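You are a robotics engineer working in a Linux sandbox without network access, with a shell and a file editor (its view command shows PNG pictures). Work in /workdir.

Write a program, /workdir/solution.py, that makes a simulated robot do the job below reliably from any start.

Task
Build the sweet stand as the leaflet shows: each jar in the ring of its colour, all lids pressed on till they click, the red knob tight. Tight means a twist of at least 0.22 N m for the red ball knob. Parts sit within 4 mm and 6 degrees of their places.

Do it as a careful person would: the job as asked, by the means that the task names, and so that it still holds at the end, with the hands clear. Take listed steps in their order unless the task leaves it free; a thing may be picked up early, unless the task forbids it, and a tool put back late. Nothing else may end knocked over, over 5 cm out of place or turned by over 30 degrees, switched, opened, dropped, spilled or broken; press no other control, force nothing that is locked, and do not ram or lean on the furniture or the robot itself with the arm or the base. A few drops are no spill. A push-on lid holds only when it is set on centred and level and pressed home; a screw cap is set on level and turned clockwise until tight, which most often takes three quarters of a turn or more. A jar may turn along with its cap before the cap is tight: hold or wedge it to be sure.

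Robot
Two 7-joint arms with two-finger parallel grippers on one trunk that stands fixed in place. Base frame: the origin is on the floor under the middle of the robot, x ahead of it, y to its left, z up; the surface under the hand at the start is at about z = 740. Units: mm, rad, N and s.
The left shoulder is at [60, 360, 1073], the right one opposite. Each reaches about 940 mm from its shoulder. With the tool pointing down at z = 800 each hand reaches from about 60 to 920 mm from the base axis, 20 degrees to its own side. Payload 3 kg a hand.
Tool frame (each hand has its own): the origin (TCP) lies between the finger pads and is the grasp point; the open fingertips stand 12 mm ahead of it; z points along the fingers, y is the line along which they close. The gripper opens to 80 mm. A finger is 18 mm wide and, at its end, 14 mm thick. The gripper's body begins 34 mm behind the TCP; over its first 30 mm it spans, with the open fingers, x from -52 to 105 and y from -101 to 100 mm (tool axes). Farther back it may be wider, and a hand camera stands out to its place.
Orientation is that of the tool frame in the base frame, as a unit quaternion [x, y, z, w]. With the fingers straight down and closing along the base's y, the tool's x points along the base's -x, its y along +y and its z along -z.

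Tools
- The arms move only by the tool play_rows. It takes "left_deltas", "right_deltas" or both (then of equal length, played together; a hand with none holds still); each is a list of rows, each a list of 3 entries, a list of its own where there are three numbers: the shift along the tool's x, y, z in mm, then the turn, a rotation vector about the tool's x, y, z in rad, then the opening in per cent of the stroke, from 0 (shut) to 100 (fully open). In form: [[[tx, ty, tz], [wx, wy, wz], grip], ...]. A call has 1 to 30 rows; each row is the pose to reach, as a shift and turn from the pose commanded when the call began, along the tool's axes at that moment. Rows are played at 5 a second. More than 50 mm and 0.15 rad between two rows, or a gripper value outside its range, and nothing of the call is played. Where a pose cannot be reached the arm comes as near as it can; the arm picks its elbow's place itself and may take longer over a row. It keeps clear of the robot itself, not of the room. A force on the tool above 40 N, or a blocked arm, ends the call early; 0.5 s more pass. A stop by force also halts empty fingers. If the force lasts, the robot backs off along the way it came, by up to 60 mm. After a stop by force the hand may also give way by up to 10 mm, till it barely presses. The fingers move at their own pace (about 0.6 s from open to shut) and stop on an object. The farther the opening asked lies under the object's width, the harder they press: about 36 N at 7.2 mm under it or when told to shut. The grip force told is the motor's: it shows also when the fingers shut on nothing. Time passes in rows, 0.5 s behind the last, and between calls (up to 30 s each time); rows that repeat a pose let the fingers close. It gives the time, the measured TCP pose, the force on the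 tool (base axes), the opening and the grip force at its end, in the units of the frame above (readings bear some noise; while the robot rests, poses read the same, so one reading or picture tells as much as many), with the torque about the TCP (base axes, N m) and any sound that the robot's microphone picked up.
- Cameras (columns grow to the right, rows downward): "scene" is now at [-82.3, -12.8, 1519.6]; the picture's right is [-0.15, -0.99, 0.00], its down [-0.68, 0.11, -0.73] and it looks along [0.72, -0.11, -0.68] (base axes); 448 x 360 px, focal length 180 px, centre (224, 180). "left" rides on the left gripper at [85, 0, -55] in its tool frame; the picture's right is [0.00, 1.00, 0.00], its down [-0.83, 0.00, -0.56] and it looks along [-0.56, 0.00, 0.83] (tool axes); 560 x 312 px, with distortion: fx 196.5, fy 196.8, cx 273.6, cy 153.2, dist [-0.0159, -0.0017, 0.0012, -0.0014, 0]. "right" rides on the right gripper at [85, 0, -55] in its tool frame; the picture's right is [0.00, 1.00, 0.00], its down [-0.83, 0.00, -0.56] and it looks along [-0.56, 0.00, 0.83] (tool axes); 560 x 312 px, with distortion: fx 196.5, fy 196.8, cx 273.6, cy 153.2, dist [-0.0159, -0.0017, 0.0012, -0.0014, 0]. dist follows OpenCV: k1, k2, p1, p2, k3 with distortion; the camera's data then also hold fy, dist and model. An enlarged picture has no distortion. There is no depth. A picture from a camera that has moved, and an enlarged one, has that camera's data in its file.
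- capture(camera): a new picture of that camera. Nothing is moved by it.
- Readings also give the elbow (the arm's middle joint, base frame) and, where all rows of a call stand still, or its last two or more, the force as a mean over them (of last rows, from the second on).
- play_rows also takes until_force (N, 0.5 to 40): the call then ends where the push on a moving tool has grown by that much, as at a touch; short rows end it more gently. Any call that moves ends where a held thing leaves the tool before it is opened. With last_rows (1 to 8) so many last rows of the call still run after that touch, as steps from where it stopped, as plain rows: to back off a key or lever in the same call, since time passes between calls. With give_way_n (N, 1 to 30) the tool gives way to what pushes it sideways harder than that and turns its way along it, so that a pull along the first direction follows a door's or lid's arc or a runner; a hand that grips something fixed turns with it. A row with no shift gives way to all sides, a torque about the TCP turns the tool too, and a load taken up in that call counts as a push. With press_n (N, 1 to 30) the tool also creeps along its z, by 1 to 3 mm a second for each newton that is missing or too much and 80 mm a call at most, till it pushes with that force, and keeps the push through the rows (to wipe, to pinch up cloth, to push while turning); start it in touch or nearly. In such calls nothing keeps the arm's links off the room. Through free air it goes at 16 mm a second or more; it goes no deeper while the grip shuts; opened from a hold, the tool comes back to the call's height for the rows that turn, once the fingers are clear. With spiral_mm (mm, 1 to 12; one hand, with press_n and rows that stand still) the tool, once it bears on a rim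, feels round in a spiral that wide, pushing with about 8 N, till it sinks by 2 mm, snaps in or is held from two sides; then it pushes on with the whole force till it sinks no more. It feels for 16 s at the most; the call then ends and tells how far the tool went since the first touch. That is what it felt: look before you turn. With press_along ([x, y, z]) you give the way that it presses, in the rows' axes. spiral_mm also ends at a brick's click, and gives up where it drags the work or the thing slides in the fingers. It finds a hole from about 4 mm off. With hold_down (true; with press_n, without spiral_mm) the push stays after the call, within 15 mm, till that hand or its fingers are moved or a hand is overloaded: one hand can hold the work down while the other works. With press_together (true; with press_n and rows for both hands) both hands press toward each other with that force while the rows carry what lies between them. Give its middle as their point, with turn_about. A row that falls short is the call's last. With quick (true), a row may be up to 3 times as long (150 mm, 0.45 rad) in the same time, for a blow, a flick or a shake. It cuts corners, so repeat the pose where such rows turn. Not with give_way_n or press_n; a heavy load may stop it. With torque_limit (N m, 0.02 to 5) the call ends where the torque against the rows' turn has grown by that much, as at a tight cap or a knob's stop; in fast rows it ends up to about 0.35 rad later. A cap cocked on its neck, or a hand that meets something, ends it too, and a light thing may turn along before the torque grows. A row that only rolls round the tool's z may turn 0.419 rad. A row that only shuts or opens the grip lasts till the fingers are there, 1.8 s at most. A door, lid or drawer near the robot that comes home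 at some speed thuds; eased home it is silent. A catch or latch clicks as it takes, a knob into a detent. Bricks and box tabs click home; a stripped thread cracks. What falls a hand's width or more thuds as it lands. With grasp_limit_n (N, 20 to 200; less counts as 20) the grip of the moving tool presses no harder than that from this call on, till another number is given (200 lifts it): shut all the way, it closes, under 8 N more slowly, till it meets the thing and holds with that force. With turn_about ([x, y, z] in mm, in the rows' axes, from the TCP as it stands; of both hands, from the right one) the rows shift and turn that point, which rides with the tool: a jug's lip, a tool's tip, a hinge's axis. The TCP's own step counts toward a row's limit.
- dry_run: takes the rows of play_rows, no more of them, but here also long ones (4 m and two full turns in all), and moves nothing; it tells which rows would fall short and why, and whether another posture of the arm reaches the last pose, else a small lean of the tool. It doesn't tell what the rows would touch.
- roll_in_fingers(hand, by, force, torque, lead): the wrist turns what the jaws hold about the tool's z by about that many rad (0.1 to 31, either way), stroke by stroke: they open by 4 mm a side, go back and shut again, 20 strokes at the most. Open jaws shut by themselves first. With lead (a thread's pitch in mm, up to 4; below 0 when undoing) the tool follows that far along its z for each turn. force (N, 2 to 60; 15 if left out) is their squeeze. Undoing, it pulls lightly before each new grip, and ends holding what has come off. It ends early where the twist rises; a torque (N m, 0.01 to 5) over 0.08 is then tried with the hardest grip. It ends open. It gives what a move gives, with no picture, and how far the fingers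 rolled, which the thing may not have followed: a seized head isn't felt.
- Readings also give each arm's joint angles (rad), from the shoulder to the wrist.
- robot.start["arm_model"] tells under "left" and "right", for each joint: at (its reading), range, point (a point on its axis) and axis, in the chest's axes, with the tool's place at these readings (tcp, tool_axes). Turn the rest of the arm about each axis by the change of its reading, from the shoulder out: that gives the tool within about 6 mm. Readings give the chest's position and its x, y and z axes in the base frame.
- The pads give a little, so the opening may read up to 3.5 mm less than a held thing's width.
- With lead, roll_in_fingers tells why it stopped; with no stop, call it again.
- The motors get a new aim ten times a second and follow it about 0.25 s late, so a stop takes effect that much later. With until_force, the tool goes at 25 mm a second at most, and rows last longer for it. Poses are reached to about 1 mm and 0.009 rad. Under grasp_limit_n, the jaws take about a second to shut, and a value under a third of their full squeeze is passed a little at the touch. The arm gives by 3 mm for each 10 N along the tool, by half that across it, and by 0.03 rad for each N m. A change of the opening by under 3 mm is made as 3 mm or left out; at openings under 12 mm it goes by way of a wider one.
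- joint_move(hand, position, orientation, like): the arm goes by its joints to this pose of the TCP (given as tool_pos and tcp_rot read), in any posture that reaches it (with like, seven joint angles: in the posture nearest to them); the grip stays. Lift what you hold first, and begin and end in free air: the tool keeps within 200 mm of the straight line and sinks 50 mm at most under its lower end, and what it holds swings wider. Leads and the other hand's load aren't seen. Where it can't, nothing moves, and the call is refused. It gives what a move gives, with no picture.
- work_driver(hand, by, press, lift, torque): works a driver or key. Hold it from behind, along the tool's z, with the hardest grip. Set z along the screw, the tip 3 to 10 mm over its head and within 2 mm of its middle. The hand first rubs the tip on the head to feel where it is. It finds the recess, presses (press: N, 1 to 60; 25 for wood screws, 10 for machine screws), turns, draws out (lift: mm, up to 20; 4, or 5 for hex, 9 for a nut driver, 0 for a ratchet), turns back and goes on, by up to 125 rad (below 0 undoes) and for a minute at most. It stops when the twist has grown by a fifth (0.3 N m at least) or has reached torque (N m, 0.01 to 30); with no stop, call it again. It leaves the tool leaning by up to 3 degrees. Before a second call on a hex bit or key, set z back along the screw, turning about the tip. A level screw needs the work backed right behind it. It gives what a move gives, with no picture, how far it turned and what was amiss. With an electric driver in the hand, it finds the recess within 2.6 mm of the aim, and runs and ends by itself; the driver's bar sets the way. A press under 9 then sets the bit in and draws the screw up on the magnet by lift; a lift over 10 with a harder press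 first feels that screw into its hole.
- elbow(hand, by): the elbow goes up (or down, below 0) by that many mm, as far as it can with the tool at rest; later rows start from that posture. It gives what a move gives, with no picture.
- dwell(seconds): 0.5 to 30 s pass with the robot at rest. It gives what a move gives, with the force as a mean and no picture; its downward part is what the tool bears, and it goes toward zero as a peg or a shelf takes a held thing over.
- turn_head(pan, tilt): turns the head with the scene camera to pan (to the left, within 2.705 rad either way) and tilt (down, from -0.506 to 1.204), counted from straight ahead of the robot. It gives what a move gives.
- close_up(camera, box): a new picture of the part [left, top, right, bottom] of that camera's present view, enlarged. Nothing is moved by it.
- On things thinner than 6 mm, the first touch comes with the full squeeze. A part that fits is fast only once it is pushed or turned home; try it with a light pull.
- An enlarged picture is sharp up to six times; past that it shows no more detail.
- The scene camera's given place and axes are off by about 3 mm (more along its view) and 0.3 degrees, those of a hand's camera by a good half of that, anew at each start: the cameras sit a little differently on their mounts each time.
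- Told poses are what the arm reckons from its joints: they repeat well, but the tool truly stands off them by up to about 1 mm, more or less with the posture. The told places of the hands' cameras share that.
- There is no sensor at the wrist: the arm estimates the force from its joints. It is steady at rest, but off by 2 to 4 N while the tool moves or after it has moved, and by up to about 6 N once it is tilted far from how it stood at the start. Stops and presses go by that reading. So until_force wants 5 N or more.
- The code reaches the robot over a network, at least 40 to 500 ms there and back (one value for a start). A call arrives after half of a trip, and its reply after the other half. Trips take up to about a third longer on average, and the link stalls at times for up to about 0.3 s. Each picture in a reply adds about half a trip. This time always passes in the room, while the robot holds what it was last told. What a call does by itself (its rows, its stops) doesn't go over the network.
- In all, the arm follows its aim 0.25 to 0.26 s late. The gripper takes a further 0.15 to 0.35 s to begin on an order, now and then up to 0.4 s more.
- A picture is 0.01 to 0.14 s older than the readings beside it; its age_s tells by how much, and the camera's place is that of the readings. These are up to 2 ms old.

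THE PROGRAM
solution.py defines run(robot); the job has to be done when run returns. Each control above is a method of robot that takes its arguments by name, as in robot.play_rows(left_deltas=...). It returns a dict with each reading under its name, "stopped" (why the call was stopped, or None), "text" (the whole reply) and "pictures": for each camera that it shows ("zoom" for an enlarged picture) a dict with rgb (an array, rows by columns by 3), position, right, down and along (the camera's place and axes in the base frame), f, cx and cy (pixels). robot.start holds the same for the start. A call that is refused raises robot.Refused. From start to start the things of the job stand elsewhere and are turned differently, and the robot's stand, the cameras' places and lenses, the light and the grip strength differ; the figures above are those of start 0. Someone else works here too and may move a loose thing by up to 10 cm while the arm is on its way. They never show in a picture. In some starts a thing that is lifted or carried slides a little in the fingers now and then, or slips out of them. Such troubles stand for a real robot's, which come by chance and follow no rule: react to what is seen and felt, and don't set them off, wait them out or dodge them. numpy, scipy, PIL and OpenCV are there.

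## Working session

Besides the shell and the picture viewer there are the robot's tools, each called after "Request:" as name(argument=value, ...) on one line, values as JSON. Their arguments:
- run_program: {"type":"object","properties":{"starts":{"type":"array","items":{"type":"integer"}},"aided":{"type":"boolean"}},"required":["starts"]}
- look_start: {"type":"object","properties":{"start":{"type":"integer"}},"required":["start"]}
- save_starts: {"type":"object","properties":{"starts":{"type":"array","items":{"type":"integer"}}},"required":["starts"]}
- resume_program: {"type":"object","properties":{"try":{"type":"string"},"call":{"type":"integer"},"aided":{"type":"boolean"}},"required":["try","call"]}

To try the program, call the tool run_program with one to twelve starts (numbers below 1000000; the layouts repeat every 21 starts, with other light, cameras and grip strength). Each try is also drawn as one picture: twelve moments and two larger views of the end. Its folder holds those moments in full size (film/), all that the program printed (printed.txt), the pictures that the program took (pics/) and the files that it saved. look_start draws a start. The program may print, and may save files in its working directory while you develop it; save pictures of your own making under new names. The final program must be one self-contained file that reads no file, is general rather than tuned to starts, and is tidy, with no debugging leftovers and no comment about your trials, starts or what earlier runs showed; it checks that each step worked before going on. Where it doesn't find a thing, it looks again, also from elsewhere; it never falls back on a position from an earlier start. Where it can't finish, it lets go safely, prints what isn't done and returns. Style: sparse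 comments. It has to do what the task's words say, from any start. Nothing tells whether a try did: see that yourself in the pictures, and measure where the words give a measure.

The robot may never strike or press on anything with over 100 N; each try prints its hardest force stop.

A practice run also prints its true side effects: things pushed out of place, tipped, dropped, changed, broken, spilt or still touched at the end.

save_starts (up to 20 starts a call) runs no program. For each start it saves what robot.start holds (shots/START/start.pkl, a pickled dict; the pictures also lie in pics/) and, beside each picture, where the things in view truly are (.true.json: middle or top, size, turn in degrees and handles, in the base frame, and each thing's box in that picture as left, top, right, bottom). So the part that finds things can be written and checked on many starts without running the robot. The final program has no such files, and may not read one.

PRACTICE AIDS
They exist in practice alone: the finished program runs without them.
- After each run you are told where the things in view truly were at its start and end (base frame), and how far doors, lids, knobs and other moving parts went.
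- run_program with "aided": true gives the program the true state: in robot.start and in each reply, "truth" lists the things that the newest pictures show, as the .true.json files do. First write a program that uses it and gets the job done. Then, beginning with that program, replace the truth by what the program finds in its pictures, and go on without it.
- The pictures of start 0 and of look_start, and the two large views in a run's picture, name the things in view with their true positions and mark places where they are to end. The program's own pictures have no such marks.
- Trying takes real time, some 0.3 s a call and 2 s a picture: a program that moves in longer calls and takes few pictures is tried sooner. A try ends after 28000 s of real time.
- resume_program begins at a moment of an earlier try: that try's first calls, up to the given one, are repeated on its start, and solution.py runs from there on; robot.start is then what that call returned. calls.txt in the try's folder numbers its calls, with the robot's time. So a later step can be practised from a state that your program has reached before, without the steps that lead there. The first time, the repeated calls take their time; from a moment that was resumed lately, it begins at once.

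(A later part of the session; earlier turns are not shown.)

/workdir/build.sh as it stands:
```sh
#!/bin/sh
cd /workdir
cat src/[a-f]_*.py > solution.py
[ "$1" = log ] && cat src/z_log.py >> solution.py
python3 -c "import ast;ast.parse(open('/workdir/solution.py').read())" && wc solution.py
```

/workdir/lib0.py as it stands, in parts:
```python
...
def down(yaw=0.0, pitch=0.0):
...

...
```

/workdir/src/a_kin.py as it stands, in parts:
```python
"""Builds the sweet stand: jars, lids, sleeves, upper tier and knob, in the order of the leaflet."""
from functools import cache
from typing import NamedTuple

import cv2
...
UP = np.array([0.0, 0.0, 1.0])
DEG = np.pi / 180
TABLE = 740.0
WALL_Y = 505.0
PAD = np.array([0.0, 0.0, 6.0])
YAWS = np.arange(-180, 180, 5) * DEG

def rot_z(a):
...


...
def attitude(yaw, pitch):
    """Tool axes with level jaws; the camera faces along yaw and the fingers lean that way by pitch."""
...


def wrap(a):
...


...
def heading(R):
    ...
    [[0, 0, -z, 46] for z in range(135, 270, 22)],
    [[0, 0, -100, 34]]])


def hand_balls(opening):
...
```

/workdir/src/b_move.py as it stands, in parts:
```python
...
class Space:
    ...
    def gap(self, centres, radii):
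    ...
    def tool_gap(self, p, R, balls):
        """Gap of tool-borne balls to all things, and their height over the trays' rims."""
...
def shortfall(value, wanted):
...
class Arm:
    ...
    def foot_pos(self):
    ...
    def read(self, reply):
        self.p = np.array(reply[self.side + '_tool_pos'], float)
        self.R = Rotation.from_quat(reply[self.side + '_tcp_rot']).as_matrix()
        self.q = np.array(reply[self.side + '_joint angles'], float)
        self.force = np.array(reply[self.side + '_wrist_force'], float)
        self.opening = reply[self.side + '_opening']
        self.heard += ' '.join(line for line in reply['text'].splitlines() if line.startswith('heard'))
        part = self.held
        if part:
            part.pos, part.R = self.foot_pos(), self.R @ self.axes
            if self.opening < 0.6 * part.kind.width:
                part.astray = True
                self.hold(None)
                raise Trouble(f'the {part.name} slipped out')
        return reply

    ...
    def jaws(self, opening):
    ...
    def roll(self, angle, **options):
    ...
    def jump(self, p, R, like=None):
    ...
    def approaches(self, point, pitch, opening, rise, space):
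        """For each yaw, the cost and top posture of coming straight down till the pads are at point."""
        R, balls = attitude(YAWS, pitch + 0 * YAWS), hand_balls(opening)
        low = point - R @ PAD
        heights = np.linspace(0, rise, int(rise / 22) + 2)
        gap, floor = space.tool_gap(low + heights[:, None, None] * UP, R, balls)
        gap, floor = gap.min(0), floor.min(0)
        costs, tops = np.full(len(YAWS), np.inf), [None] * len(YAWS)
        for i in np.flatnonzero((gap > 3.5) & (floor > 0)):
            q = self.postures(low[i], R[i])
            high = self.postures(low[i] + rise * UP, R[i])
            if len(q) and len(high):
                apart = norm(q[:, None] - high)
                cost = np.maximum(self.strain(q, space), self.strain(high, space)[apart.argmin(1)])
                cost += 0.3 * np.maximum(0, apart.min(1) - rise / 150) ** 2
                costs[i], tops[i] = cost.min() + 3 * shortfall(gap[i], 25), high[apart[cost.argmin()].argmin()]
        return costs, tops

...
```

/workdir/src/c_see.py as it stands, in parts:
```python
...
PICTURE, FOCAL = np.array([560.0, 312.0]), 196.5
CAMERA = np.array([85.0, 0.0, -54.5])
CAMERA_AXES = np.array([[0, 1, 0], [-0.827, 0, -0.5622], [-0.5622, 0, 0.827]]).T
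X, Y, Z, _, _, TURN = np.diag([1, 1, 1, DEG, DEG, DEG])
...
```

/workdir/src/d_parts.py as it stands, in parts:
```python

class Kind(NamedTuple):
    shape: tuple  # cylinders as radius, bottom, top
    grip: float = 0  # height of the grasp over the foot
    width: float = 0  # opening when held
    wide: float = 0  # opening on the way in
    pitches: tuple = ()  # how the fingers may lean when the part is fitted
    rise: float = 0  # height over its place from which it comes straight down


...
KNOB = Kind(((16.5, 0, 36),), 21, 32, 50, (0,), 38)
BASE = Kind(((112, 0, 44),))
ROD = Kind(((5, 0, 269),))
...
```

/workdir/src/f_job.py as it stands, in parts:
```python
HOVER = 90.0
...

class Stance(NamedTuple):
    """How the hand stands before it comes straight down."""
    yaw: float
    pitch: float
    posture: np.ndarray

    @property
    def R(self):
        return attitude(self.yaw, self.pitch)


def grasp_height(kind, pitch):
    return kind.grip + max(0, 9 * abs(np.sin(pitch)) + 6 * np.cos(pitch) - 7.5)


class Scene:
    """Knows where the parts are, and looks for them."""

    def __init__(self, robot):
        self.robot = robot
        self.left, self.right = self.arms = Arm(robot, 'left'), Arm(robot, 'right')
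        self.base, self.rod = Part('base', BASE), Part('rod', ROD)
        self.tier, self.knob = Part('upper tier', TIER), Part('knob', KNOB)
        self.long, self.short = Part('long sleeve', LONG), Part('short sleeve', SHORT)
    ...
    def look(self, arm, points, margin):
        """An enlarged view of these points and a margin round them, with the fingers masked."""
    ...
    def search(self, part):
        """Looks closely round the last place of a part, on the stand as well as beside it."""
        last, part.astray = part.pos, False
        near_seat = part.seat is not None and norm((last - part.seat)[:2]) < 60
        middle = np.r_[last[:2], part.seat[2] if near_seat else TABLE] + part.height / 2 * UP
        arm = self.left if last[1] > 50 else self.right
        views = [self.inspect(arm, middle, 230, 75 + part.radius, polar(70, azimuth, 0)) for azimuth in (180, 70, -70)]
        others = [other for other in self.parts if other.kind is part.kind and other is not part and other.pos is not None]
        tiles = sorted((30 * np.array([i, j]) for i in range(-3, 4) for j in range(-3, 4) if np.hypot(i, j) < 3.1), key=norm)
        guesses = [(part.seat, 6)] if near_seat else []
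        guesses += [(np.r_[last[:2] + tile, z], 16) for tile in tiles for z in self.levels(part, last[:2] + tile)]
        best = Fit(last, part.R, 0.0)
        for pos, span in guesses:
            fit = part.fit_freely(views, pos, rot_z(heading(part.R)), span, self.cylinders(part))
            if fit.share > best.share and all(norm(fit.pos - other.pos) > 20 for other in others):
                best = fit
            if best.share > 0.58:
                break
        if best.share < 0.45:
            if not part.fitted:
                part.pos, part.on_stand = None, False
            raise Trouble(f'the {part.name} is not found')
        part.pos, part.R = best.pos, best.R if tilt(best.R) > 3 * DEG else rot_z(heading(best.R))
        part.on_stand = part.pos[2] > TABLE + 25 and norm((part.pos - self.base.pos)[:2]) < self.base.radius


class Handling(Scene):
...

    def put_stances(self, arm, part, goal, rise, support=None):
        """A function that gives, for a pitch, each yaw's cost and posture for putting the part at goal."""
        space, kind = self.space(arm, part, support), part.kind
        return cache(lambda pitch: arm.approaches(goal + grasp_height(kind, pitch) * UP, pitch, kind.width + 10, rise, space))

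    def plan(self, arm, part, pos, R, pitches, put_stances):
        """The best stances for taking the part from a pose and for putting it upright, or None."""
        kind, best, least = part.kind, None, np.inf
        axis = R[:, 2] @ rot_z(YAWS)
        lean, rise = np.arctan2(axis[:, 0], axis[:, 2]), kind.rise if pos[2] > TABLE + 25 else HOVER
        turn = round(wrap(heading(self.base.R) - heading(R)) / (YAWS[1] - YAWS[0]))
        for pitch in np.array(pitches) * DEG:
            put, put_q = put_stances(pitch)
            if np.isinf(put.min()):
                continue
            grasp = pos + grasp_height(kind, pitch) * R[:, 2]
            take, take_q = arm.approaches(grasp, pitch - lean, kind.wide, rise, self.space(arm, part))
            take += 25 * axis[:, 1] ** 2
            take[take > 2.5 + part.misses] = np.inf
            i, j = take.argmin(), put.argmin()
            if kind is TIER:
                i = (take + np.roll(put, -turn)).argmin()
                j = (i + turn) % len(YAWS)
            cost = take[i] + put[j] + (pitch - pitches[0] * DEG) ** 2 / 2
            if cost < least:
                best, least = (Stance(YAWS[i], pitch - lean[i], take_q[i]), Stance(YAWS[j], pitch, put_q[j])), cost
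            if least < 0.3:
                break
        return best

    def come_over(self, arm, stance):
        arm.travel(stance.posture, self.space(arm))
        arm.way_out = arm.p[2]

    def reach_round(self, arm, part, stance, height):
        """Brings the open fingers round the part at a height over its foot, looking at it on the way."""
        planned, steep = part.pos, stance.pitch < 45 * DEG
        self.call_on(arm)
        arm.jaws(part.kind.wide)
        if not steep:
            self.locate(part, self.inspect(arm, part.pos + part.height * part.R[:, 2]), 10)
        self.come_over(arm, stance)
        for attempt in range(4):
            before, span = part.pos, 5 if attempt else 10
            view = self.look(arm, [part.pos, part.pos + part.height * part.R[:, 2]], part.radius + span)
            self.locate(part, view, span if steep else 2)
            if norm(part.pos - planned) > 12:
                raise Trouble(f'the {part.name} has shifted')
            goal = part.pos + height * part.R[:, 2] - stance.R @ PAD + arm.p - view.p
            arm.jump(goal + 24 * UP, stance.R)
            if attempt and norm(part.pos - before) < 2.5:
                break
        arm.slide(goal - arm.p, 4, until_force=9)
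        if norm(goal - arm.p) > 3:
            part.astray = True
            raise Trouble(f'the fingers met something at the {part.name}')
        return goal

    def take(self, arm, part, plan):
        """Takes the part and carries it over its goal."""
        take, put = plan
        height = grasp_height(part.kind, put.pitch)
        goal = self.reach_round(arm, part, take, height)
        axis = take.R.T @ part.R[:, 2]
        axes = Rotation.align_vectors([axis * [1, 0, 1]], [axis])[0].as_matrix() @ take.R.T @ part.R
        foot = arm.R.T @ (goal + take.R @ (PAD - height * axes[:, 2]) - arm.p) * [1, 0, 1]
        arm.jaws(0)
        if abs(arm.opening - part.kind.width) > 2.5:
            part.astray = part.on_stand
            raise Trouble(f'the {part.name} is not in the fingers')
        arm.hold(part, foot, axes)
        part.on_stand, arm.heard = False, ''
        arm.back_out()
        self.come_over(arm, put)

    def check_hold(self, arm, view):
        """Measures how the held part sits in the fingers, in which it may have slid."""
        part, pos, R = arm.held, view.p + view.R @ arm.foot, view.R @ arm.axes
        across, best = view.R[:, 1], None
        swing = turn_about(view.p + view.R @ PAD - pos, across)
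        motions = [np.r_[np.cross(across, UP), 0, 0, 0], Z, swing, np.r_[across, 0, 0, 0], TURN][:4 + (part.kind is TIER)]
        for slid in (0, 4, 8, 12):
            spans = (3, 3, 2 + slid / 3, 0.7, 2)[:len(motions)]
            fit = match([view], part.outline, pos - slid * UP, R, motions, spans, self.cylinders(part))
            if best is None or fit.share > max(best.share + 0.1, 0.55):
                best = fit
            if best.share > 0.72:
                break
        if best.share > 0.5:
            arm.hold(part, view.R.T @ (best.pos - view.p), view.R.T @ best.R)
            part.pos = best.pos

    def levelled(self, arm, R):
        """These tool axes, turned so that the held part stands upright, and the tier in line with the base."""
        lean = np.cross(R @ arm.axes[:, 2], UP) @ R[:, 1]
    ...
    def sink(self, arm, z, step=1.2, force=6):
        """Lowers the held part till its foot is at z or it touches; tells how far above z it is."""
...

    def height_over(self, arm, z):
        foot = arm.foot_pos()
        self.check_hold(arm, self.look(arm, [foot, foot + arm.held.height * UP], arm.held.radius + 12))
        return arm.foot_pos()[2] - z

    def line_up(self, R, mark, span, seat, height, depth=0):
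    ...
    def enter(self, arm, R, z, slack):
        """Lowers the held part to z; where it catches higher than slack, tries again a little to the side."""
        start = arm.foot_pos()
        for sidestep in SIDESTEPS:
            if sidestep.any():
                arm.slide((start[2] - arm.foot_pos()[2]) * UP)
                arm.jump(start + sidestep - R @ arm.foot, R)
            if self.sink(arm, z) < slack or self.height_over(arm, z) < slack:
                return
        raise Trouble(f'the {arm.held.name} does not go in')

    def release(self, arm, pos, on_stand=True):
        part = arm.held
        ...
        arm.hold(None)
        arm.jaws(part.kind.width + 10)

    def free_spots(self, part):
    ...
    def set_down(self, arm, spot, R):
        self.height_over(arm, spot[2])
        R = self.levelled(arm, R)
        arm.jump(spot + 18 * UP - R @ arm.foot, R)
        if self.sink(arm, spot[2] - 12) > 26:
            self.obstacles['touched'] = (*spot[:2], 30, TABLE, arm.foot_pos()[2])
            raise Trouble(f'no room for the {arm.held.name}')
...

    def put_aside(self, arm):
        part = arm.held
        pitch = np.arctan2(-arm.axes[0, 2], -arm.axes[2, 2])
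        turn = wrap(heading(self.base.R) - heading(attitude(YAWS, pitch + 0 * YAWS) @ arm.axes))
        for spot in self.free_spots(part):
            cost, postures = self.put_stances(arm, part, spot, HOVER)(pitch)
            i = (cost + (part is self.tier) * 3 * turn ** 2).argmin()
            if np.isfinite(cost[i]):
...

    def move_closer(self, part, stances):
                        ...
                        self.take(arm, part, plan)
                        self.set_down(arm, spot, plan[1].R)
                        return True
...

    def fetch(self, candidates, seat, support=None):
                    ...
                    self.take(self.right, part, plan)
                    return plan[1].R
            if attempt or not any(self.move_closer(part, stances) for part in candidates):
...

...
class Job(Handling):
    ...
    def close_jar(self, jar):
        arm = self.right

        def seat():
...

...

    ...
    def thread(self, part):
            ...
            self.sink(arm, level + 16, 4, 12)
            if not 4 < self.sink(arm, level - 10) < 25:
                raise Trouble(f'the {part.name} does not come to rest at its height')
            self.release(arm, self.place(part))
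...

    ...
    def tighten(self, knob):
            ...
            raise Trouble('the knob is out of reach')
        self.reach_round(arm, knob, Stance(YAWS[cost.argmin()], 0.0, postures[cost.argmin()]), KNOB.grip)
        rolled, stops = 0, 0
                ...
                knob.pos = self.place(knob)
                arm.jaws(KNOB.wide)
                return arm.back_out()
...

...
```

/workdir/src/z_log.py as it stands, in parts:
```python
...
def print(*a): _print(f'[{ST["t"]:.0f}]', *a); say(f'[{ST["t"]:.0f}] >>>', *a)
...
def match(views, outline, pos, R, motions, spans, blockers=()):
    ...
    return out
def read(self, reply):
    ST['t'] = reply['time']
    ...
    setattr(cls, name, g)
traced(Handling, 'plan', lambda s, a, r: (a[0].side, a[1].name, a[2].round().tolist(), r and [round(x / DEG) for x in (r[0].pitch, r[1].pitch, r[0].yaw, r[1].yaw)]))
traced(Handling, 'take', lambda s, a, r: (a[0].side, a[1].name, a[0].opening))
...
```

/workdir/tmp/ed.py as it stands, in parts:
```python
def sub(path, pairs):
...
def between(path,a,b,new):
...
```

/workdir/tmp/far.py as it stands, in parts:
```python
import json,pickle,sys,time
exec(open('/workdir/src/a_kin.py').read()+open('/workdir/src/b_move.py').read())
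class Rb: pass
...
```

View /workdir/runs/018_start4/film.png

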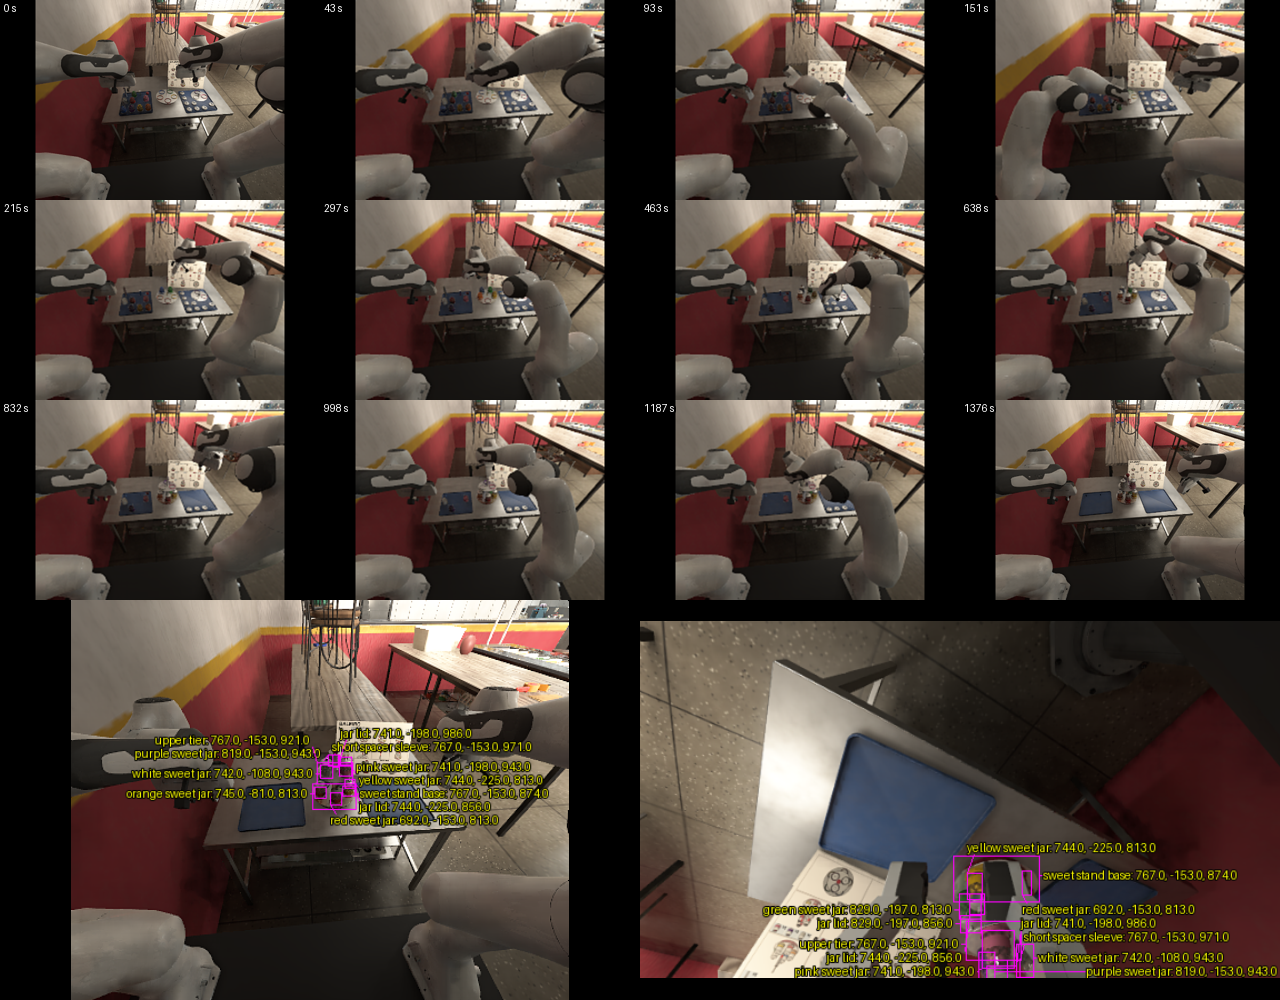

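```bash
cd /workdir && cat > tmp/flt.py <<'E'
"""flt.py run... : the notable lines of log.txt"""
import sys,re,numpy as np
for run in sys.argv[1:]:
    print('==',run); last=None
    L=open(f'/workdir/runs/{run}/log.txt').read().split('\n')
    groups={}
    for i,l in enumerate(L):
        m=re.match(r'\s+#(\d+) (\S+) (.*) share ([\d.]+)( hidden)? moved \[(.*?)\] tilt ([\d.]+) ?(err \[(.*?)\] prior \[(.*?)\])?(.*)',l)
        if m:
            n,by,name,share=int(m[1]),m[2],m[3],float(m[4]); v=lambda s:np.array(s.split(),float)
            if by=='check_hold':
                groups.setdefault(n,[]).append((share,l,m))
                if re.match(rf'\s+#{n} check_hold',L[i+1]): continue
                g=groups[n]; best=g[0]
                for e in g[1:]:
                    if e[0]>max(best[0]+.1,.55): best=e
                if best is not g[0] or best[0]<0.6 or best[2][9] and (np.abs(v(best[2][9]))>[2,2,2.5]).any() or float(best[2][7])>2.5: print(best[1][:170],'| try',g.index(best),[e[0] for e in g])
            elif by=='fit_freely': pass
            elif share<0.55 or m[9] and (np.abs(v(m[9]))>2.2).any() or np.abs(v(m[6])).max()>3.5: print(l[:170])
        elif '>>>' in l or 'search' in l or 'survey' in l or (l.strip().startswith('!') and not l.count("['heard: snap']")): print(l[:230])
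        elif "plan ('left'" in l: print(l[:120])
E
python3 tmp/flt.py 018_start4 018_start7 018_start2; python3 tmp/flt.py 018_start0 | head -12
```

```text
== 018_start4
  [43] survey [] cpu 15.8
    #14 check_hold blue jar share 0.71 moved [-0.1  0.2 -1. ] tilt 0.0 err [ 0.9 -0.7 -0.1] prior [ 1.  -0.8  0.9] truetilt 1 | try 1 [0.35, 0.71, 0.56, 0.27]
  [124] plan ('left', 'green jar', [825.0, 187.0, 744.0], [0, 0, -50, -40]) cpu 1.9
    #19 check_hold green jar share 0.73 moved [ 0.4 -0.2  0.1] tilt 0.8 err [ 0.5 -0.5 -2.2] prior [ 0.  -0.3 -2.3] truetilt 1 | try 1 [0.56, 0.73]
    #42 locate blue jar share 0.52 moved [ 0.6 -0.2  0. ] tilt 0.0 err [-0.   0.3  0. ] prior [-0.7  0.5  0. ]
  [532] plan ('left', 'long sleeve', [837.0, 276.0, 744.0], [0, 0, -5, -40]) cpu 1.9
  [743] plan ('left', 'short sleeve', [842.0, 124.0, 744.0], [10, 10, -20, -40]) cpu 2.9
  [834] plan ('left', 'knob', [844.0, 48.0, 744.0], [20, 20, -40, -35]) cpu 5.4
    ! 997.7 ['fingers rolled: 17.628'] [767.1, -152.8, 1030.1] 49.0 ['run', 'build', 'g', 'tighten', 'call']
    ! 1069.5 ['fingers rolled: 13.334', 'stopped: the twist at the wrist rose to the torque asked for'] [767.1, -153.0, 1026.5] 48.8 ['run', 'build', 'g', 'tighten', 'call']
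    #100 check_hold purple jar share 0.18 moved [ 0.2 -0.   0.1] tilt 0.5 err [-0.4  0.2  7.4] prior [-0.7  0.2  7.3] | try 0 [0.18, 0.21, 0.0, 0.0]
    #101 check_hold purple jar share 0.58 moved [-0.8 -0.  -0.2] tilt 0.1 err [-0.6  0.   2.7] prior [0.2 0.  2.9] | try 1 [0.0, 0.58, 0.47, 0.36]
    #102 locate purple jar share 0.00 hidden moved [0. 0. 0.] tilt 0.0 err [-0.9 -1.   0. ] prior [-0.9 -1.   0. ]
  [1123] plan ('left', 'white jar', [727.0, 272.0, 744.0], [0, 0, -5, -40]) cpu 1.6
    #108 check_hold white jar share 0.58 moved [ 0.1  0.1 -0.6] tilt 0.0 err [-0.1  0.7  1.2] prior [-0.1  0.6  1.9] truetilt 1 | try 1 [0.27, 0.58, 0.52, 0.28]
    #118 locate purple jar share 0.00 hidden moved [0. 0. 0.] tilt 0.0 err [-0.9 -1.   0. ] prior [-0.9 -1.   0. ]
    #119 check_hold lid share 0.00 hidden moved [0. 0. 0.] tilt 0.0  | try 0 [0.0, 0.0, 0.0, 0.0]
    #119 locate purple jar share 0.00 hidden moved [0. 0. 0.] tilt 0.0 err [-0.9 -1.   0. ] prior [-0.9 -1.   0. ]
    #123 locate white jar share 0.54 moved [-0.   0.2  0. ] tilt 0.0 err [ 1.  -0.5  0. ] prior [ 1.  -0.6  0. ]
    #126 locate pink jar share 0.49 moved [0.2 0.5 0. ] tilt 0.0 err [-0.4  0.   0. ] prior [-0.6 -0.5  0. ]
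    #127 locate pink jar share 0.53 moved [-0.2  0.2  0. ] tilt 0.0 err [-0.6  0.2  0. ] prior [-0.4  0.   0. ]
[1376] >>> The stand is built.
[1376] >>> cpu 217
== 018_start7
    #1 mount_from pad_outline share 0.84 moved [-2.2  1.5  3.6] tilt 180.0 
  [39] survey [] cpu 15.6
    #47 check_hold lid share 0.87 moved [-0.5  0.3 -0.7] tilt 0.7  | try 1 [0.58, 0.87]
    #55 check_hold lid share 0.86 moved [0.2 0.1 0.5] tilt 0.7  | try 2 [0.36, 0.72, 0.86]
  [436] plan ('left', 'long sleeve', [828.0, 222.0, 744.0], [0, 0, -5, -30]) cpu 2.7
  [630] plan ('left', 'knob', [788.0, 159.0, 744.0], [0, 0, 0, 45]) cpu 1.0
    ! 784.4 ['fingers rolled: 17.628'] [756.7, -190.6, 1031.2] 49.0 ['run', 'build', 'g', 'tighten', 'call']
    ! 856.4 ['fingers rolled: 13.509', 'stopped: the twist at the wrist rose to the torque asked for'] [756.7, -190.9, 1027.7] 49.7 ['run', 'build', 'g', 'tighten', 'call']
    #94 check_hold white jar share 0.55 moved [-0.4  0.7 -0.2] tilt 0.7 err [-1.   1.   1.2] prior [-0.6  0.2  1.4] truetilt 1 | try 0 [0.55, 0.32, 0.16, 0.33]
    #99 check_hold pink jar share 0.59 moved [-0.4 -0.8 -1. ] tilt 0.6 err [-1.2 -0.9  0.7] prior [-0.8 -0.1  1.7] | try 0 [0.59, 0.54, 0.19, 0.21]
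    #104 locate purple jar share 0.00 hidden moved [0. 0. 0.] tilt 0.0 err [-0.2  0.1  0. ] prior [-0.2  0.1  0. ]
    #105 check_hold lid share 0.00 hidden moved [0. 0. 0.] tilt 1.0  | try 0 [0.0, 0.0, 0.0, 0.0]
    #105 locate purple jar share 0.00 hidden moved [0. 0. 0.] tilt 0.0 err [-0.2  0.1  0. ] prior [-0.2  0.1  0. ]
[1093] >>> The stand is built.
[1093] >>> cpu 156
== 018_start2
  [36] survey [] cpu 16.7
    #15 locate base share 0.53 moved [-0.5  0.6  0. ] tilt 0.0 err [-0.2  1.   0. ] prior [0.3 0.4 0. ] yaw -0.9
    #18 locate green jar share 0.13 moved [ 1.  -4.5  0. ] tilt 0.0 err [-27.5 -53.1   0. ] prior [-28.5 -48.6   0. ]
[101] >>> setback: the green jar is not where it was
    #19 refine green jar share 0.55 moved [2.5 4.5 0. ] tilt 0.0 err [-0.5 -0.5  0. ] prior [-3. -5.  0.]
  [141] survey [] cpu 6.8
  [260] plan ('left', 'red jar', [819.0, 140.0, 744.0], [0, 0, -60, -30]) cpu 1.3
    #45 check_hold red jar share 0.78 moved [-0.2  0.1  0.3] tilt 0.4 err [-0.1  0.4 -0.7] prior [ 0.1  0.3 -1. ] | try 2 [0.34, 0.66, 0.78]
  [530] plan ('left', 'long sleeve', [834.0, 216.0, 744.0], [0, 0, -5, -25]) cpu 2.2
    #80 locate long sleeve share 0.52 moved [-0.2 -0.2  0. ] tilt 0.0 err [0.2 0.4 0. ] prior [0.4 0.5 0. ]
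    #89 check_hold short sleeve share 0.59 moved [-0.2 -0.  -0.5] tilt 0.3 err [-0.7 -0.5  0.3] prior [-0.6 -0.5  0.8] | try 0 [0.59, 0.41, 0.31, 0.29]
  [713] plan ('left', 'knob', [800.0, -4.0, 744.0], [20, 20, -70, 35]) cpu 4.4
    ! 870.6 ['fingers rolled: 17.453'] [723.2, -203.9, 1030.1] 48.7 ['run', 'build', 'g', 'tighten', 'call']
    ! 943.4 ['fingers rolled: 13.509', 'stopped: the twist at the wrist rose to the torque asked for'] [723.4, -203.1, 1026.6] 49.0 ['run', 'build', 'g', 'tighten', 'call']
    #118 locate purple jar share 0.00 hidden moved [0. 0. 0.] tilt 0.0 err [-0.6 -0.7  0. ] prior [-0.6 -0.7  0. ]
    #119 check_hold lid share 0.00 hidden moved [0. 0. 0.] tilt 0.0  | try 0 [0.0, 0.0, 0.0, 0.0]
    #119 locate purple jar share 0.00 hidden moved [0. 0. 0.] tilt 0.0 err [-0.6 -0.7  0. ] prior [-0.6 -0.7  0. ]
    #126 locate pink jar share 0.47 moved [0.6 0.4 0. ] tilt 0.0 err [-0.4 -0.5  0. ] prior [-0.9 -0.9  0. ]
    #127 locate pink jar share 0.54 moved [-0.1 -0.1  0. ] tilt 0.0 err [-0.5 -0.6  0. ] prior [-0.4 -0.5  0. ]
[1179] >>> The stand is built.
[1179] >>> cpu 201
== 018_start0
  [36] survey [] cpu 15.5
    #34 check_hold red jar share 0.82 moved [0.1 0.1 0.6] tilt 0.4 err [ 0.5 -0.1  1. ] prior [ 0.4 -0.2  0.4] truetilt 1 | try 1 [0.7, 0.82]
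  [439] plan ('left', 'long sleeve', [822.0, 257.0, 744.0], [0, 0, -5, -35]) cpu 2.3
    ! refused right arm: it found no way there; nothing moved [618.9 -43.  996.9] [1.689, 0.785, -0.988, 2.149, 1.22, -0.291, -0.108] {'hand': 'right', 'position': [582.6587458373062, -64.44907052362817, 994.848984241038], 'like':
    ! refused right arm: it found no way there; nothing moved [583.  -65.1 995.1] [1.463, 0.595, -0.689, 1.955, 1.979, -0.527, -1.014] {'hand': 'right', 'position': [720.1534105847111, 8.476913236029816, 1044.1047557395927], 'like
    ! 589.8 ['stopped in row 6 (right hand): the held thing left the tool; the commanded pose is now the measured one'] [759.1, -518.8, 830.6] 0.0 ['take', 'back_out', 'slide', 'play', 'call']
[590] >>> setback: the upper tier slipped out
  [629] survey ['upper tier'] cpu 2.8
  [637] search ('upper tier', array([ 759.6, -513.1,  743.4]), np.float64(0.0)) cpu 6.2
  [704] plan ('left', 'short sleeve', [802.0, 138.0, 744.0], [0, 0, -20, -35]) cpu 1.8
    #95 check_hold short sleeve share 0.26 moved [-0.1 -0.  -0. ] tilt 0.7 err [ 0.4  0.4 16.4] prior [ 0.5  0.4 16.5] | try 0 [0.26, 0.33, 0.33, 0.43]
```

```bash
cd /workdir && grep -l "left the tool" runs/*/printed.txt runs/*/log.txt 2>/dev/null; grep -n -B7 -A4 "left the tool" runs/012_start0/printed.txt | cut -c1-210 | head -60; head -c 600 runs/018_start0/calls.txt; ls runs/018_start0 runs/018_start0/pics | head -20
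```

```text
runs/009_start0/printed.txt
runs/012_start0/printed.txt
runs/012_start4/printed.txt
runs/017_start0/log.txt
runs/018_start0/log.txt
29-  [117] sink 772 4.1 force [0.2 1.3 0.7] cpu 0.0
30-    #21 locate green jar share 0.86 moved [1.2 0.3 0. ] tilt 0.0 err [0.5 0.  0. ] prior [-0.6 -0.3  0. ]
31-  [120] seat_jar green jar DONE cpu 9.9
32-  [120] plan ('right', 'orange jar', [604.0, 28.0, 744.0], [0, 55, -30]) cpu 1.3
33-    #22 locate orange jar share 0.85 moved [-0.1 -0.   0. ] tilt 0.0 err [ 1.1 -0.4  0. ] prior [ 1.2 -0.4  0. ]
34-    #23 locate orange jar share 0.86 moved [-0.4 -0.1  0. ] tilt 0.0 err [ 0.8 -0.6  0. ] prior [ 1.1 -0.4  0. ]
35-  [141] take ('right', 'orange jar', 41.0) cpu 5.6
36:    ! 143.7 ['stopped (right hand): the held thing left the tool; the commanded pose is now the measured one']
37:right arm stopped: stopped (right hand): the held thing left the tool; the commanded pose is now the measured one
38-not seen: orange jar
39-not seen: orange jar
40-not seen: orange jar
41-  [258] survey  cpu 13.1
1 0.1 s close_up
2 1.4 s close_up
3 4.0 s joint_move
4 9.3 s joint_move
5 9.4 s close_up
6 11.3 s joint_move
7 11.3 s close_up
8 12.9 s joint_move
9 13.0 s close_up
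10 15.0 s joint_move
11 15.0 s close_up
12 17.5 s joint_move
13 19.8 s joint_move
14 23.0 s joint_move
15 26.1 s joint_move
16 26.2 s close_up
17 28.2 s joint_move
18 30.0 s joint_move
19 30.1 s close_up
20 32.0 s joint_move
21 32.0 s close_up
22 34.2 s joint_move
23 34.2 s close_up
24 36.2 s joint_move
25 36.3 s close_up
26 58.6 s play_rows
27 60.6 s joint_move
28 62.3 s joint_move
29 62.4 s close_up
30 63.6 s joint_move
31 63.6 sruns/018_start0:
calls.txt
film
film.png
log.pkl
log.txt
pics
printed.txt
solution.py

runs/018_start0/pics:
000_left.json
000_left.png
000_right.json
000_right.png
000_scene.json
000_scene.png
001_zoom.json
001_zoom.png
002_zoom.json
```

```bash
cd /workdir && cat tmp/dev.py tmp/ov.py tmp/ed.py
```

```text
import pickle,sys,time,glob
sys.path.insert(0,'/workdir/tmp')
from show import mont
for _f in sorted(glob.glob('/workdir/src/[a-e]_*.py')): exec(compile(open(_f).read(),_f,'exec'))
from scipy.optimize import least_squares
cv2.setNumThreads(1)
np.set_printoptions(precision=2,suppress=True,linewidth=170)
def loadrun(n): return pickle.load(open(f'/workdir/runs/{n}/data.pkl','rb'))
def overlay(pic,view,items,sc=1,blockers=()):
    im=cv2.resize(pic['rgb'],None,fx=sc,fy=sc,interpolation=cv2.INTER_CUBIC)
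    im=np.clip(im*min(3,110/np.median(im)),0,255).astype(np.uint8)
    for outline,pos,R in items:
        for u in view.edges(outline,pos,R,blockers)[1]:
            cv2.circle(im,tuple((((u+.5)*sc-.5)*16).round().astype(int).tolist()),12,(0,255,0),-1,cv2.LINE_AA,4)
    return im
def tfind(T,name): return [t for t in T if name in t['name']]
def tpos(t): return np.array([*t['centre'][:2],t['foot_top_z'][0]])
def bundle(pics,things,m0=np.zeros(6),free_f=False,iters=(6,4,3,2.5,2.5),blockers=()):
    """things: list of [outline,pos,yaw]; returns mount, f scale, things"""
    x=np.r_[m0*[1,1,1,1000,1000,1000],0,np.concatenate([np.r_[p,y/DEG] for _,p,y in things])]
    V=[View(p,m0) for p in pics]
    def setv(x):
        for v,p in zip(V,pics):
            A=np.array([p[k] for k in ('right','down','along')]).T
            v.eye=p['position']+A@x[:3]; v.axes=A@Rotation.from_rotvec(x[3:6]/1000).as_matrix(); v.f=p['f']*(1+x[6]/1000)
    for reach in iters:
        setv(x); obs=[]
        for v in V:
            for k,(o,_,_) in enumerate(things):
                pos,R=x[7+4*k:10+4*k],rot_z(x[10+4*k]*DEG)
                P,u,n,mix=v.edges(o,pos,R,blockers)
                if len(P)<10: continue
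                off,sure=v.offsets(u,n,mix,reach); obs.append((v,k,(P-pos)@R,u+off[:,None]*n,n,np.sqrt(sure)))
        def res(x):
            setv(x)
            return np.concatenate([((v.project(x[7+4*k:10+4*k]+L@rot_z(x[10+4*k]*DEG).T)-u)*n).sum(1)*w for v,k,L,u,n,w in obs]+[x[:3]/5,x[3:6]/5,[x[6]*(.1 if free_f else 100)]])
        r=least_squares(res,x,loss='cauchy',f_scale=.2*reach); x=r.x
    return x,np.median(abs(r.fun))

def mounts(D):
    out={}
    for d in D:
        if d['label']=='open': out[d['side']]=mount_from(d['pic'])[0]
    return out
class Run:
    def __init__(s,n):
        s.name=n; s.log=pickle.load(open(f'/workdir/runs/{n}/log.pkl','rb')); s.pics={d['n']:d for d in s.log if d['k']=='pic'}
        s.files=sorted(glob.glob(f'/workdir/runs/{n}/pics/*zoom.png'),key=lambda f:int(f.split('/')[-1].split('_')[0])); s.files=s.files[len(s.files)-len(s.pics):] if len(s.files)>len(s.pics) else s.files
        s.matches=[d for d in s.log if d['k']=='match' and d['by'] not in('refine','mount_from')]
    def pic(s,n): return dict(s.pics[n]['cam'],rgb=cv2.imread(s.files[n-1])[...,::-1].copy())
    def view(s,n):
        d=s.pics[n]; v=View(s.pic(n),d['mount']); v.cover_hand(d['opening']); return v
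def part_of(name):
    k={'base':BASE,'upper tier':TIER,'long sleeve':LONG,'short sleeve':SHORT,'lid':LID,'knob':KNOB}.get(name,JAR)
    return Part(name,k,name.split()[0] if k is JAR else None)
exec(open('/workdir/tmp/dev.py').read())
# usage: ov.py run mode(true|out) ncols n...
r=Run(sys.argv[1]); ims=[]; ls=[]
for n in map(int,sys.argv[4:]):
    v=r.view(n); pic=r.pic(n); im=np.clip(pic['rgb']*min(3,110/np.median(pic['rgb'])),0,255).astype(np.uint8)
    for m in r.matches:
        if m['ns']==[n] and sys.argv[2]!='none':
            o=part_of(m['name']).outline if m['outline']=='outline' else globals()[m['outline']]
            pos,R=(m['true'][0],rot_z(m['true'][1]*DEG)) if sys.argv[2]=='true' and m['true'] else m['out'][:2]
            for u in v.edges(o,pos,R,m['blockers'])[1]: cv2.circle(im,tuple((u*16).round().astype(int).tolist()),14,(0,255,0),-1,cv2.LINE_AA,4)
    ims.append(im); ls.append(n)
mont(ims,int(sys.argv[3]),'/workdir/tmp/m.png',ls)
def sub(path, pairs):
    s=open(path).read()
    for a,b in pairs:
        assert s.count(a)==1,(path,a,s.count(a))
        s=s.replace(a,b)
    open(path,'w').write(s)
def between(path,a,b,new):
    s=open(path).read(); assert s.count(a)==1,a; i=s.index(a); j=s.index(b,i) if b else len(s)
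    open(path,'w').write(s[:i]+new+s[j:])
```

```bash
cd /workdir && for r in 009_start0 012_start4; do grep -n -B3 -A2 "left the tool" runs/$r/printed.txt | cut -c1-210; done; python3 - <<'E'
import re
for r in ['012_start0']:
    L=open(f'/workdir/runs/{r}/calls.txt').read().split('\n')
    print([l for l in L if l and 130<float(l.split()[1])<147])
E
sed -i "s/'knob':KNOB}/'knob':KNOB,'rod':ROD}/" tmp/dev.py; export OPENBLAS_NUM_THREADS=1; python3 tmp/ov.py 018_start4 none 2 13 14 100 101 118 119
```

```text
13-  pitch 30 0.0 0.0 -10.0 -29.999999999999996
14-  plan time 3.9019980220000003
15-gripped 19.5 [-0.1  0.  -0.5] [2.2 0.8 0.3]
16:lifted 0.0 [1.2 0.6 0.6] stopped in row 4 (left hand): the held thing left the tool; the commanded pose is now the measured one
17- near [-0.2 -0.  11.4] [0.8 0.1 0.9] None
18- down [-0.2 -0.  -3.8] [ 0.7 -0.5  1.2] None
6-      CHEAT
7-    #13 locate blue jar share 0.52 moved [0.6 3.  0. ] tilt 0.0 err [ 0.6  3.  -4. ] prior [ 0.  0. -4.]
8-      CHEAT
9:    ! 67.2 ['stopped in row 6 (right hand): the held thing left the tool; the commanded pose is now the measured one']
10-the blue jar slipped out
11-  [113] survey  cpu 4.6
--
170-  [596] sink 728 11.8 force [-1.2 -1.   1. ] cpu 0.0
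171-  [604] plan ('right', 'long sleeve', [620.0, -60.0, 740.0], [55, -10, 105]) cpu 3.0
172-    #80 locate long sleeve share 0.95 moved [ 1.5 -0.8  0. ] tilt 0.0 err [ 0.9 -0.3  0. ] prior [-0.6  0.5  0. ]
173:    ! 630.3 ['stopped in row 9 (right hand): the held thing left the tool; the commanded pose is now the measured one']
174-the long sleeve slipped out
175-  [673] survey  cpu 4.5
['72 131.9 s joint_move', '73 133.9 s joint_move', '74 133.9 s close_up', '75 135.0 s joint_move', '76 135.0 s close_up', '77 135.8 s joint_move', '78 137.6 s play_rows', '79 139.0 s play_rows', '80 141.4 s play_rows', '81 143.7 s joint_move', '82 145.3 s play_rows', '83 146.5 s joint_move']
```

View /workdir/tmp/m.png

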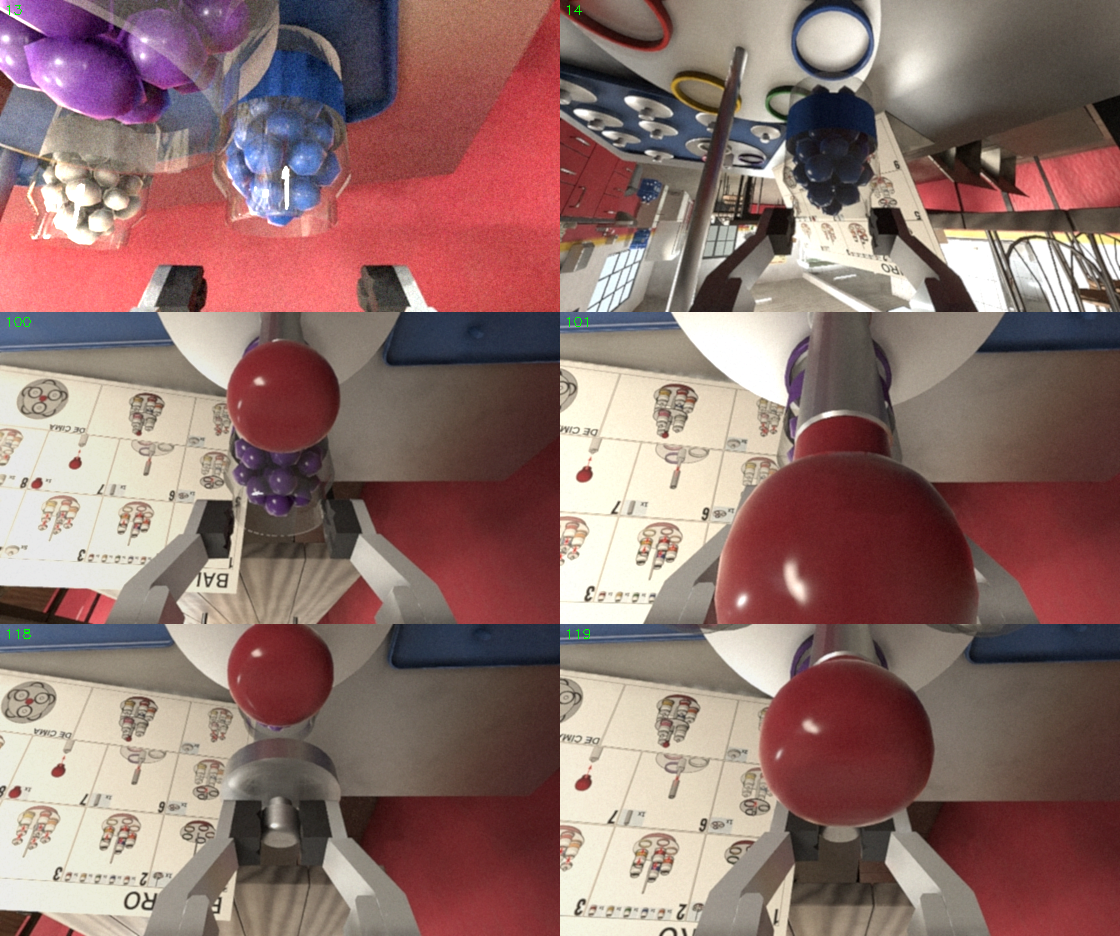

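```bash
cd /workdir && cp -r src tmp/src_v2 && python3 - <<'E'
exec(open('tmp/ed.py').read())
sub('src/a_kin.py',[("PAD = np.array([0.0, 0.0, 6.0])\n","PAD, CAMERA = np.array([0.0, 0.0, 6.0]), np.array([85.0, 0.0, -54.5])\n"),
("    [[0, 0, -100, 34]]])\n","    [[0, 0, -100, 34]]])\nSIGHT_BALLS = np.c_[np.linspace(CAMERA, 3 * PAD, 12)[:9], np.zeros(9)]\n")])
sub('src/c_see.py',[("CAMERA = np.array([85.0, 0.0, -54.5])\n","")])
sub('src/b_move.py',[("if self.opening < 0.6 * part.kind.width:","if self.opening < 8:"),
("        gap, floor = gap.min(0), floor.min(0)\n","        gap, floor = gap.min(0), floor.min(0)\n        blind = shortfall(np.maximum(space.tool_gap(low, R, SIGHT_BALLS)[0], 0), 14)\n"),
("                costs[i], tops[i] = cost.min() + 3 * shortfall(gap[i], 25), high[apart[cost.argmin()].argmin()]\n",
 "                costs[i] = cost.min() + 3 * shortfall(gap[i], 25) + blind[i]\n                tops[i] = high[apart[cost.argmin()].argmin()]\n")])
between('src/d_parts.py','class Kind(','BASE = Kind','''class Grasp(NamedTuple):
    height: float  # over the foot
    width: float
    opening: float  # on the way in

    def level(self, pitch):
        """Height of the pads; leaning fingers take hold a little higher."""
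        return self.height + max(0, 9 * abs(np.sin(pitch)) + 6 * np.cos(pitch) - 7.5)


class Kind(NamedTuple):
    shape: tuple  # cylinders as radius, bottom, top
    grasps: tuple = ()  # the surest first
    pitches: tuple = ()  # how the fingers may lean when the part is fitted
    rise: float = 0  # height over its place from which it comes straight down


JAR = Kind(((27, 0, 57), (21.5, 57, 75)), (Grasp(45, 53, 67), Grasp(69, 41, 56)), (0, 10, 5, 20, 30, 35), 60)
LID = Kind(((25.5, 0, 13), (8, 13, 28)), (Grasp(20.5, 14.6, 34),), (0, 10, 5, 20, 30, 35), 50)
LONG = Kind(((10, 0, 125),), (Grasp(113, 19.4, 40),), (55, 60), 256)
SHORT = Kind(((10, 0, 60),), (Grasp(37, 19.4, 40), Grasp(47, 19.4, 40)), (0, 10, 20), 100)
TIER = Kind(((86, 0, 13), (12, 0, 40)), (Grasp(25, 23.7, 42),), (-45, -50, -40), 138)
KNOB = Kind(((16.5, 0, 36),), (Grasp(16, 32, 50),), (0,), 38)
''')
between('src/f_job.py','class Stance(','class Scene','''class Stance(NamedTuple):
    """How the hand stands before it comes straight down."""
    yaw: float
    pitch: float
    posture: np.ndarray

    @property
    def R(self):
        return attitude(self.yaw, self.pitch)


class Plan(NamedTuple):
    grasp: Grasp
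    take: Stance
    put: Stance


''')
between('src/f_job.py','    def put_stances(','    def come_over','''    def put_stances(self, arm, part, goal, rise, support=None):
        """A function that gives, for a grasp and a pitch, each yaw's cost and posture for putting the part at goal."""
        space = self.space(arm, part, support)
        return cache(lambda grasp, pitch: arm.approaches(goal + grasp.level(pitch) * UP, pitch, grasp.width + 10, rise, space))

    def plan(self, arm, part, pos, R, pitches, put_stances):
        """The best way to take the part from a pose and to put it upright, or None."""
        kind, best, least = part.kind, None, np.inf
        axis = R[:, 2] @ rot_z(YAWS)
        lean, rise = np.arctan2(axis[:, 0], axis[:, 2]), kind.rise if pos[2] > TABLE + 25 else HOVER
        turn = round(wrap(heading(self.base.R) - heading(R)) / (YAWS[1] - YAWS[0]))
        for (rank, grasp), pitch in product(enumerate(kind.grasps), np.array(pitches) * DEG):
            if least < 0.3 + 1.5 * rank:
                break
            put, put_q = put_stances(grasp, pitch)
            if np.isinf(put.min()):
                continue
            point = pos + grasp.level(pitch) * R[:, 2]
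            take, take_q = arm.approaches(point, pitch - lean, grasp.opening, rise, self.space(arm, part))
            take += 25 * axis[:, 1] ** 2
            take[take > 2.5 + part.misses] = np.inf
            i, j = take.argmin(), put.argmin()
            if kind is TIER:
                i = (take + np.roll(put, -turn)).argmin()
                j = (i + turn) % len(YAWS)
            cost = take[i] + put[j] + (pitch - pitches[0] * DEG) ** 2 / 2 + 1.5 * rank
            if cost < least:
                best, least = Plan(grasp, Stance(YAWS[i], pitch - lean[i], take_q[i]), Stance(YAWS[j], pitch, put_q[j])), cost
        return best

''')
sub('src/a_kin.py',[("from functools import cache\n","from functools import cache\nfrom itertools import product\n")])
sub('src/f_job.py',[
("def reach_round(self, arm, part, stance, height):","def reach_round(self, arm, part, stance, height, opening):"),
("        arm.jaws(part.kind.wide)\n","        arm.jaws(opening)\n"),
("arm.jump(goal + 24 * UP, stance.R)","arm.jump(goal + (part.height - height + 18) * UP, stance.R)"),
("""        take, put = plan
        height = grasp_height(part.kind, put.pitch)
        goal = self.reach_round(arm, part, take, height)
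""","""        grasp, take, put = plan
        height = grasp.level(put.pitch)
        goal = self.reach_round(arm, part, take, height, grasp.opening)
"""),
("abs(arm.opening - part.kind.width) > 2.5","abs(arm.opening - grasp.width) > 2.5"),
('''"""Measures how the held part sits in the fingers, in which it may have slid."""''','''"""Measures how the held part sits in the fingers, in which it may have slid; tells whether it was seen."""'''),
("        for slid in (0, 4, 8, 12):\n            spans = (3, 3, 2 + slid / 3, 0.7, 2)","        for slid in np.arange(0, arm.slack() + 1, 4):\n            spans = (3, 3, min(2 + slid / 3, 6), 0.7, 2)"),
("            part.pos = best.pos\n\n","            part.pos = best.pos\n        return best.share > 0.5\n\n"),
("""    def height_over(self, arm, z):
        foot = arm.foot_pos()
        self.check_hold(arm, self.look(arm, [foot, foot + arm.held.height * UP], arm.held.radius + 12))
        return arm.foot_pos()[2] - z
""","""    def look_at_hold(self, arm):
        foot = arm.foot_pos()
        return self.check_hold(arm, self.look(arm, [foot - 10 * UP, foot + arm.held.height * UP], arm.held.radius + 12))

    def rests_within(self, arm, z, slack):
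        """Whether the held part's foot is less than slack over z; it may have slid down to there."""
        if arm.foot_pos()[2] > z + slack:
            self.look_at_hold(arm)
        return arm.foot_pos()[2] <= z + slack
"""),
("            if self.sink(arm, z) < slack or self.height_over(arm, z) < slack:\n","            self.sink(arm, z)\n            if self.rests_within(arm, z, slack):\n"),
("        arm.jaws(part.kind.width + 10)\n","        arm.jaws(arm.opening + 10)\n"),
("""        self.height_over(arm, spot[2])
        R = self.levelled(arm, R)
        arm.jump(spot + 18 * UP - R @ arm.foot, R)
        if self.sink(arm, spot[2] - 12) > 26:
""","""        doubt = 0 if self.look_at_hold(arm) else arm.slack()
        R = self.levelled(arm, R)
        arm.jump(spot + (18 + doubt) * UP - R @ arm.foot, R)
        self.sink(arm, spot[2] - 12)
        if not self.rests_within(arm, spot[2], 9 + doubt):
"""),
("            cost, postures = self.put_stances(arm, part, spot, HOVER)(pitch)\n","            cost, postures = self.put_stances(arm, part, spot, HOVER)(grasp, pitch)\n"),
("        pitch = np.arctan2(-arm.axes[0, 2], -arm.axes[2, 2])\n","        pitch = np.arctan2(-arm.axes[0, 2], -arm.axes[2, 2])\n        grasp = Grasp((PAD - arm.foot) @ arm.axes[:, 2], arm.opening, arm.opening)\n"),
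("self.set_down(arm, spot, plan[1].R)","self.set_down(arm, spot, plan.put.R)"),
("return plan[1].R","return plan.put.R"),
("            if not 4 < self.sink(arm, level - 10) < 25:\n","            if self.sink(arm, level - 10) < 4 or not self.rests_within(arm, level, 12):\n"),
("""        arm = self.right
        cost, postures = self.put_stances(arm, knob, knob.pos, KNOB.rise)(0.0)""","""        arm, grasp = self.right, KNOB.grasps[0]
        cost, postures = self.put_stances(arm, knob, knob.pos, KNOB.rise)(grasp, 0.0)"""),
("postures[cost.argmin()]), KNOB.grip)","postures[cost.argmin()]), grasp.height + 4, grasp.opening)"),
("arm.jaws(KNOB.wide)","arm.jaws(grasp.opening)"),
])
sub('src/b_move.py',[("    def read(self, reply):",'''    def slack(self):
        """How far the held part can slide down before it is lost."""
        return self.held.height + 9 - (PAD - self.foot) @ self.axes[:, 2]

    def read(self, reply):''')])
sub('src/z_log.py',[("r and [round(x / DEG) for x in (r[0].pitch, r[1].pitch, r[0].yaw, r[1].yaw)]","r and [r[0].height] + [round(x / DEG) for x in (r[1].pitch, r[2].pitch, r[1].yaw, r[2].yaw)]")])
E
./build.sh log; grep -n "kind.width\|kind.wide\|kind.grip\|grasp_height\|height_over" solution.py
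```

```text
 1458  9267 71683 solution.py
219:            if self.opening < 0.6 * part.kind.width:
830:def grasp_height(kind, pitch):
831:    return kind.grip + max(0, 9 * abs(np.sin(pitch)) + 6 * np.cos(pitch) - 7.5)
1006:        return cache(lambda pitch: arm.approaches(goal + grasp_height(kind, pitch) * UP, pitch, kind.width + 10, rise, space))
1018:            grasp = pos + grasp_height(kind, pitch) * R[:, 2]
1019:            take, take_q = arm.approaches(grasp, pitch - lean, kind.wide, rise, self.space(arm, part))
1041:        arm.jaws(part.kind.wide)
1064:        height = grasp_height(part.kind, put.pitch)
1070:        if abs(arm.opening - part.kind.width) > 2.5:
1110:    def height_over(self, arm, z):
1135:            if self.sink(arm, z) < slack or self.height_over(arm, z) < slack:
1143:        arm.jaws(part.kind.width + 10)
1161:        self.height_over(arm, spot[2])  File "<stdin>", line 107
    """Whether the held part's foot is less than slack over z; it may have slid down to there."""
                            ^
SyntaxError: unterminated string literal (detected at line 107)
```

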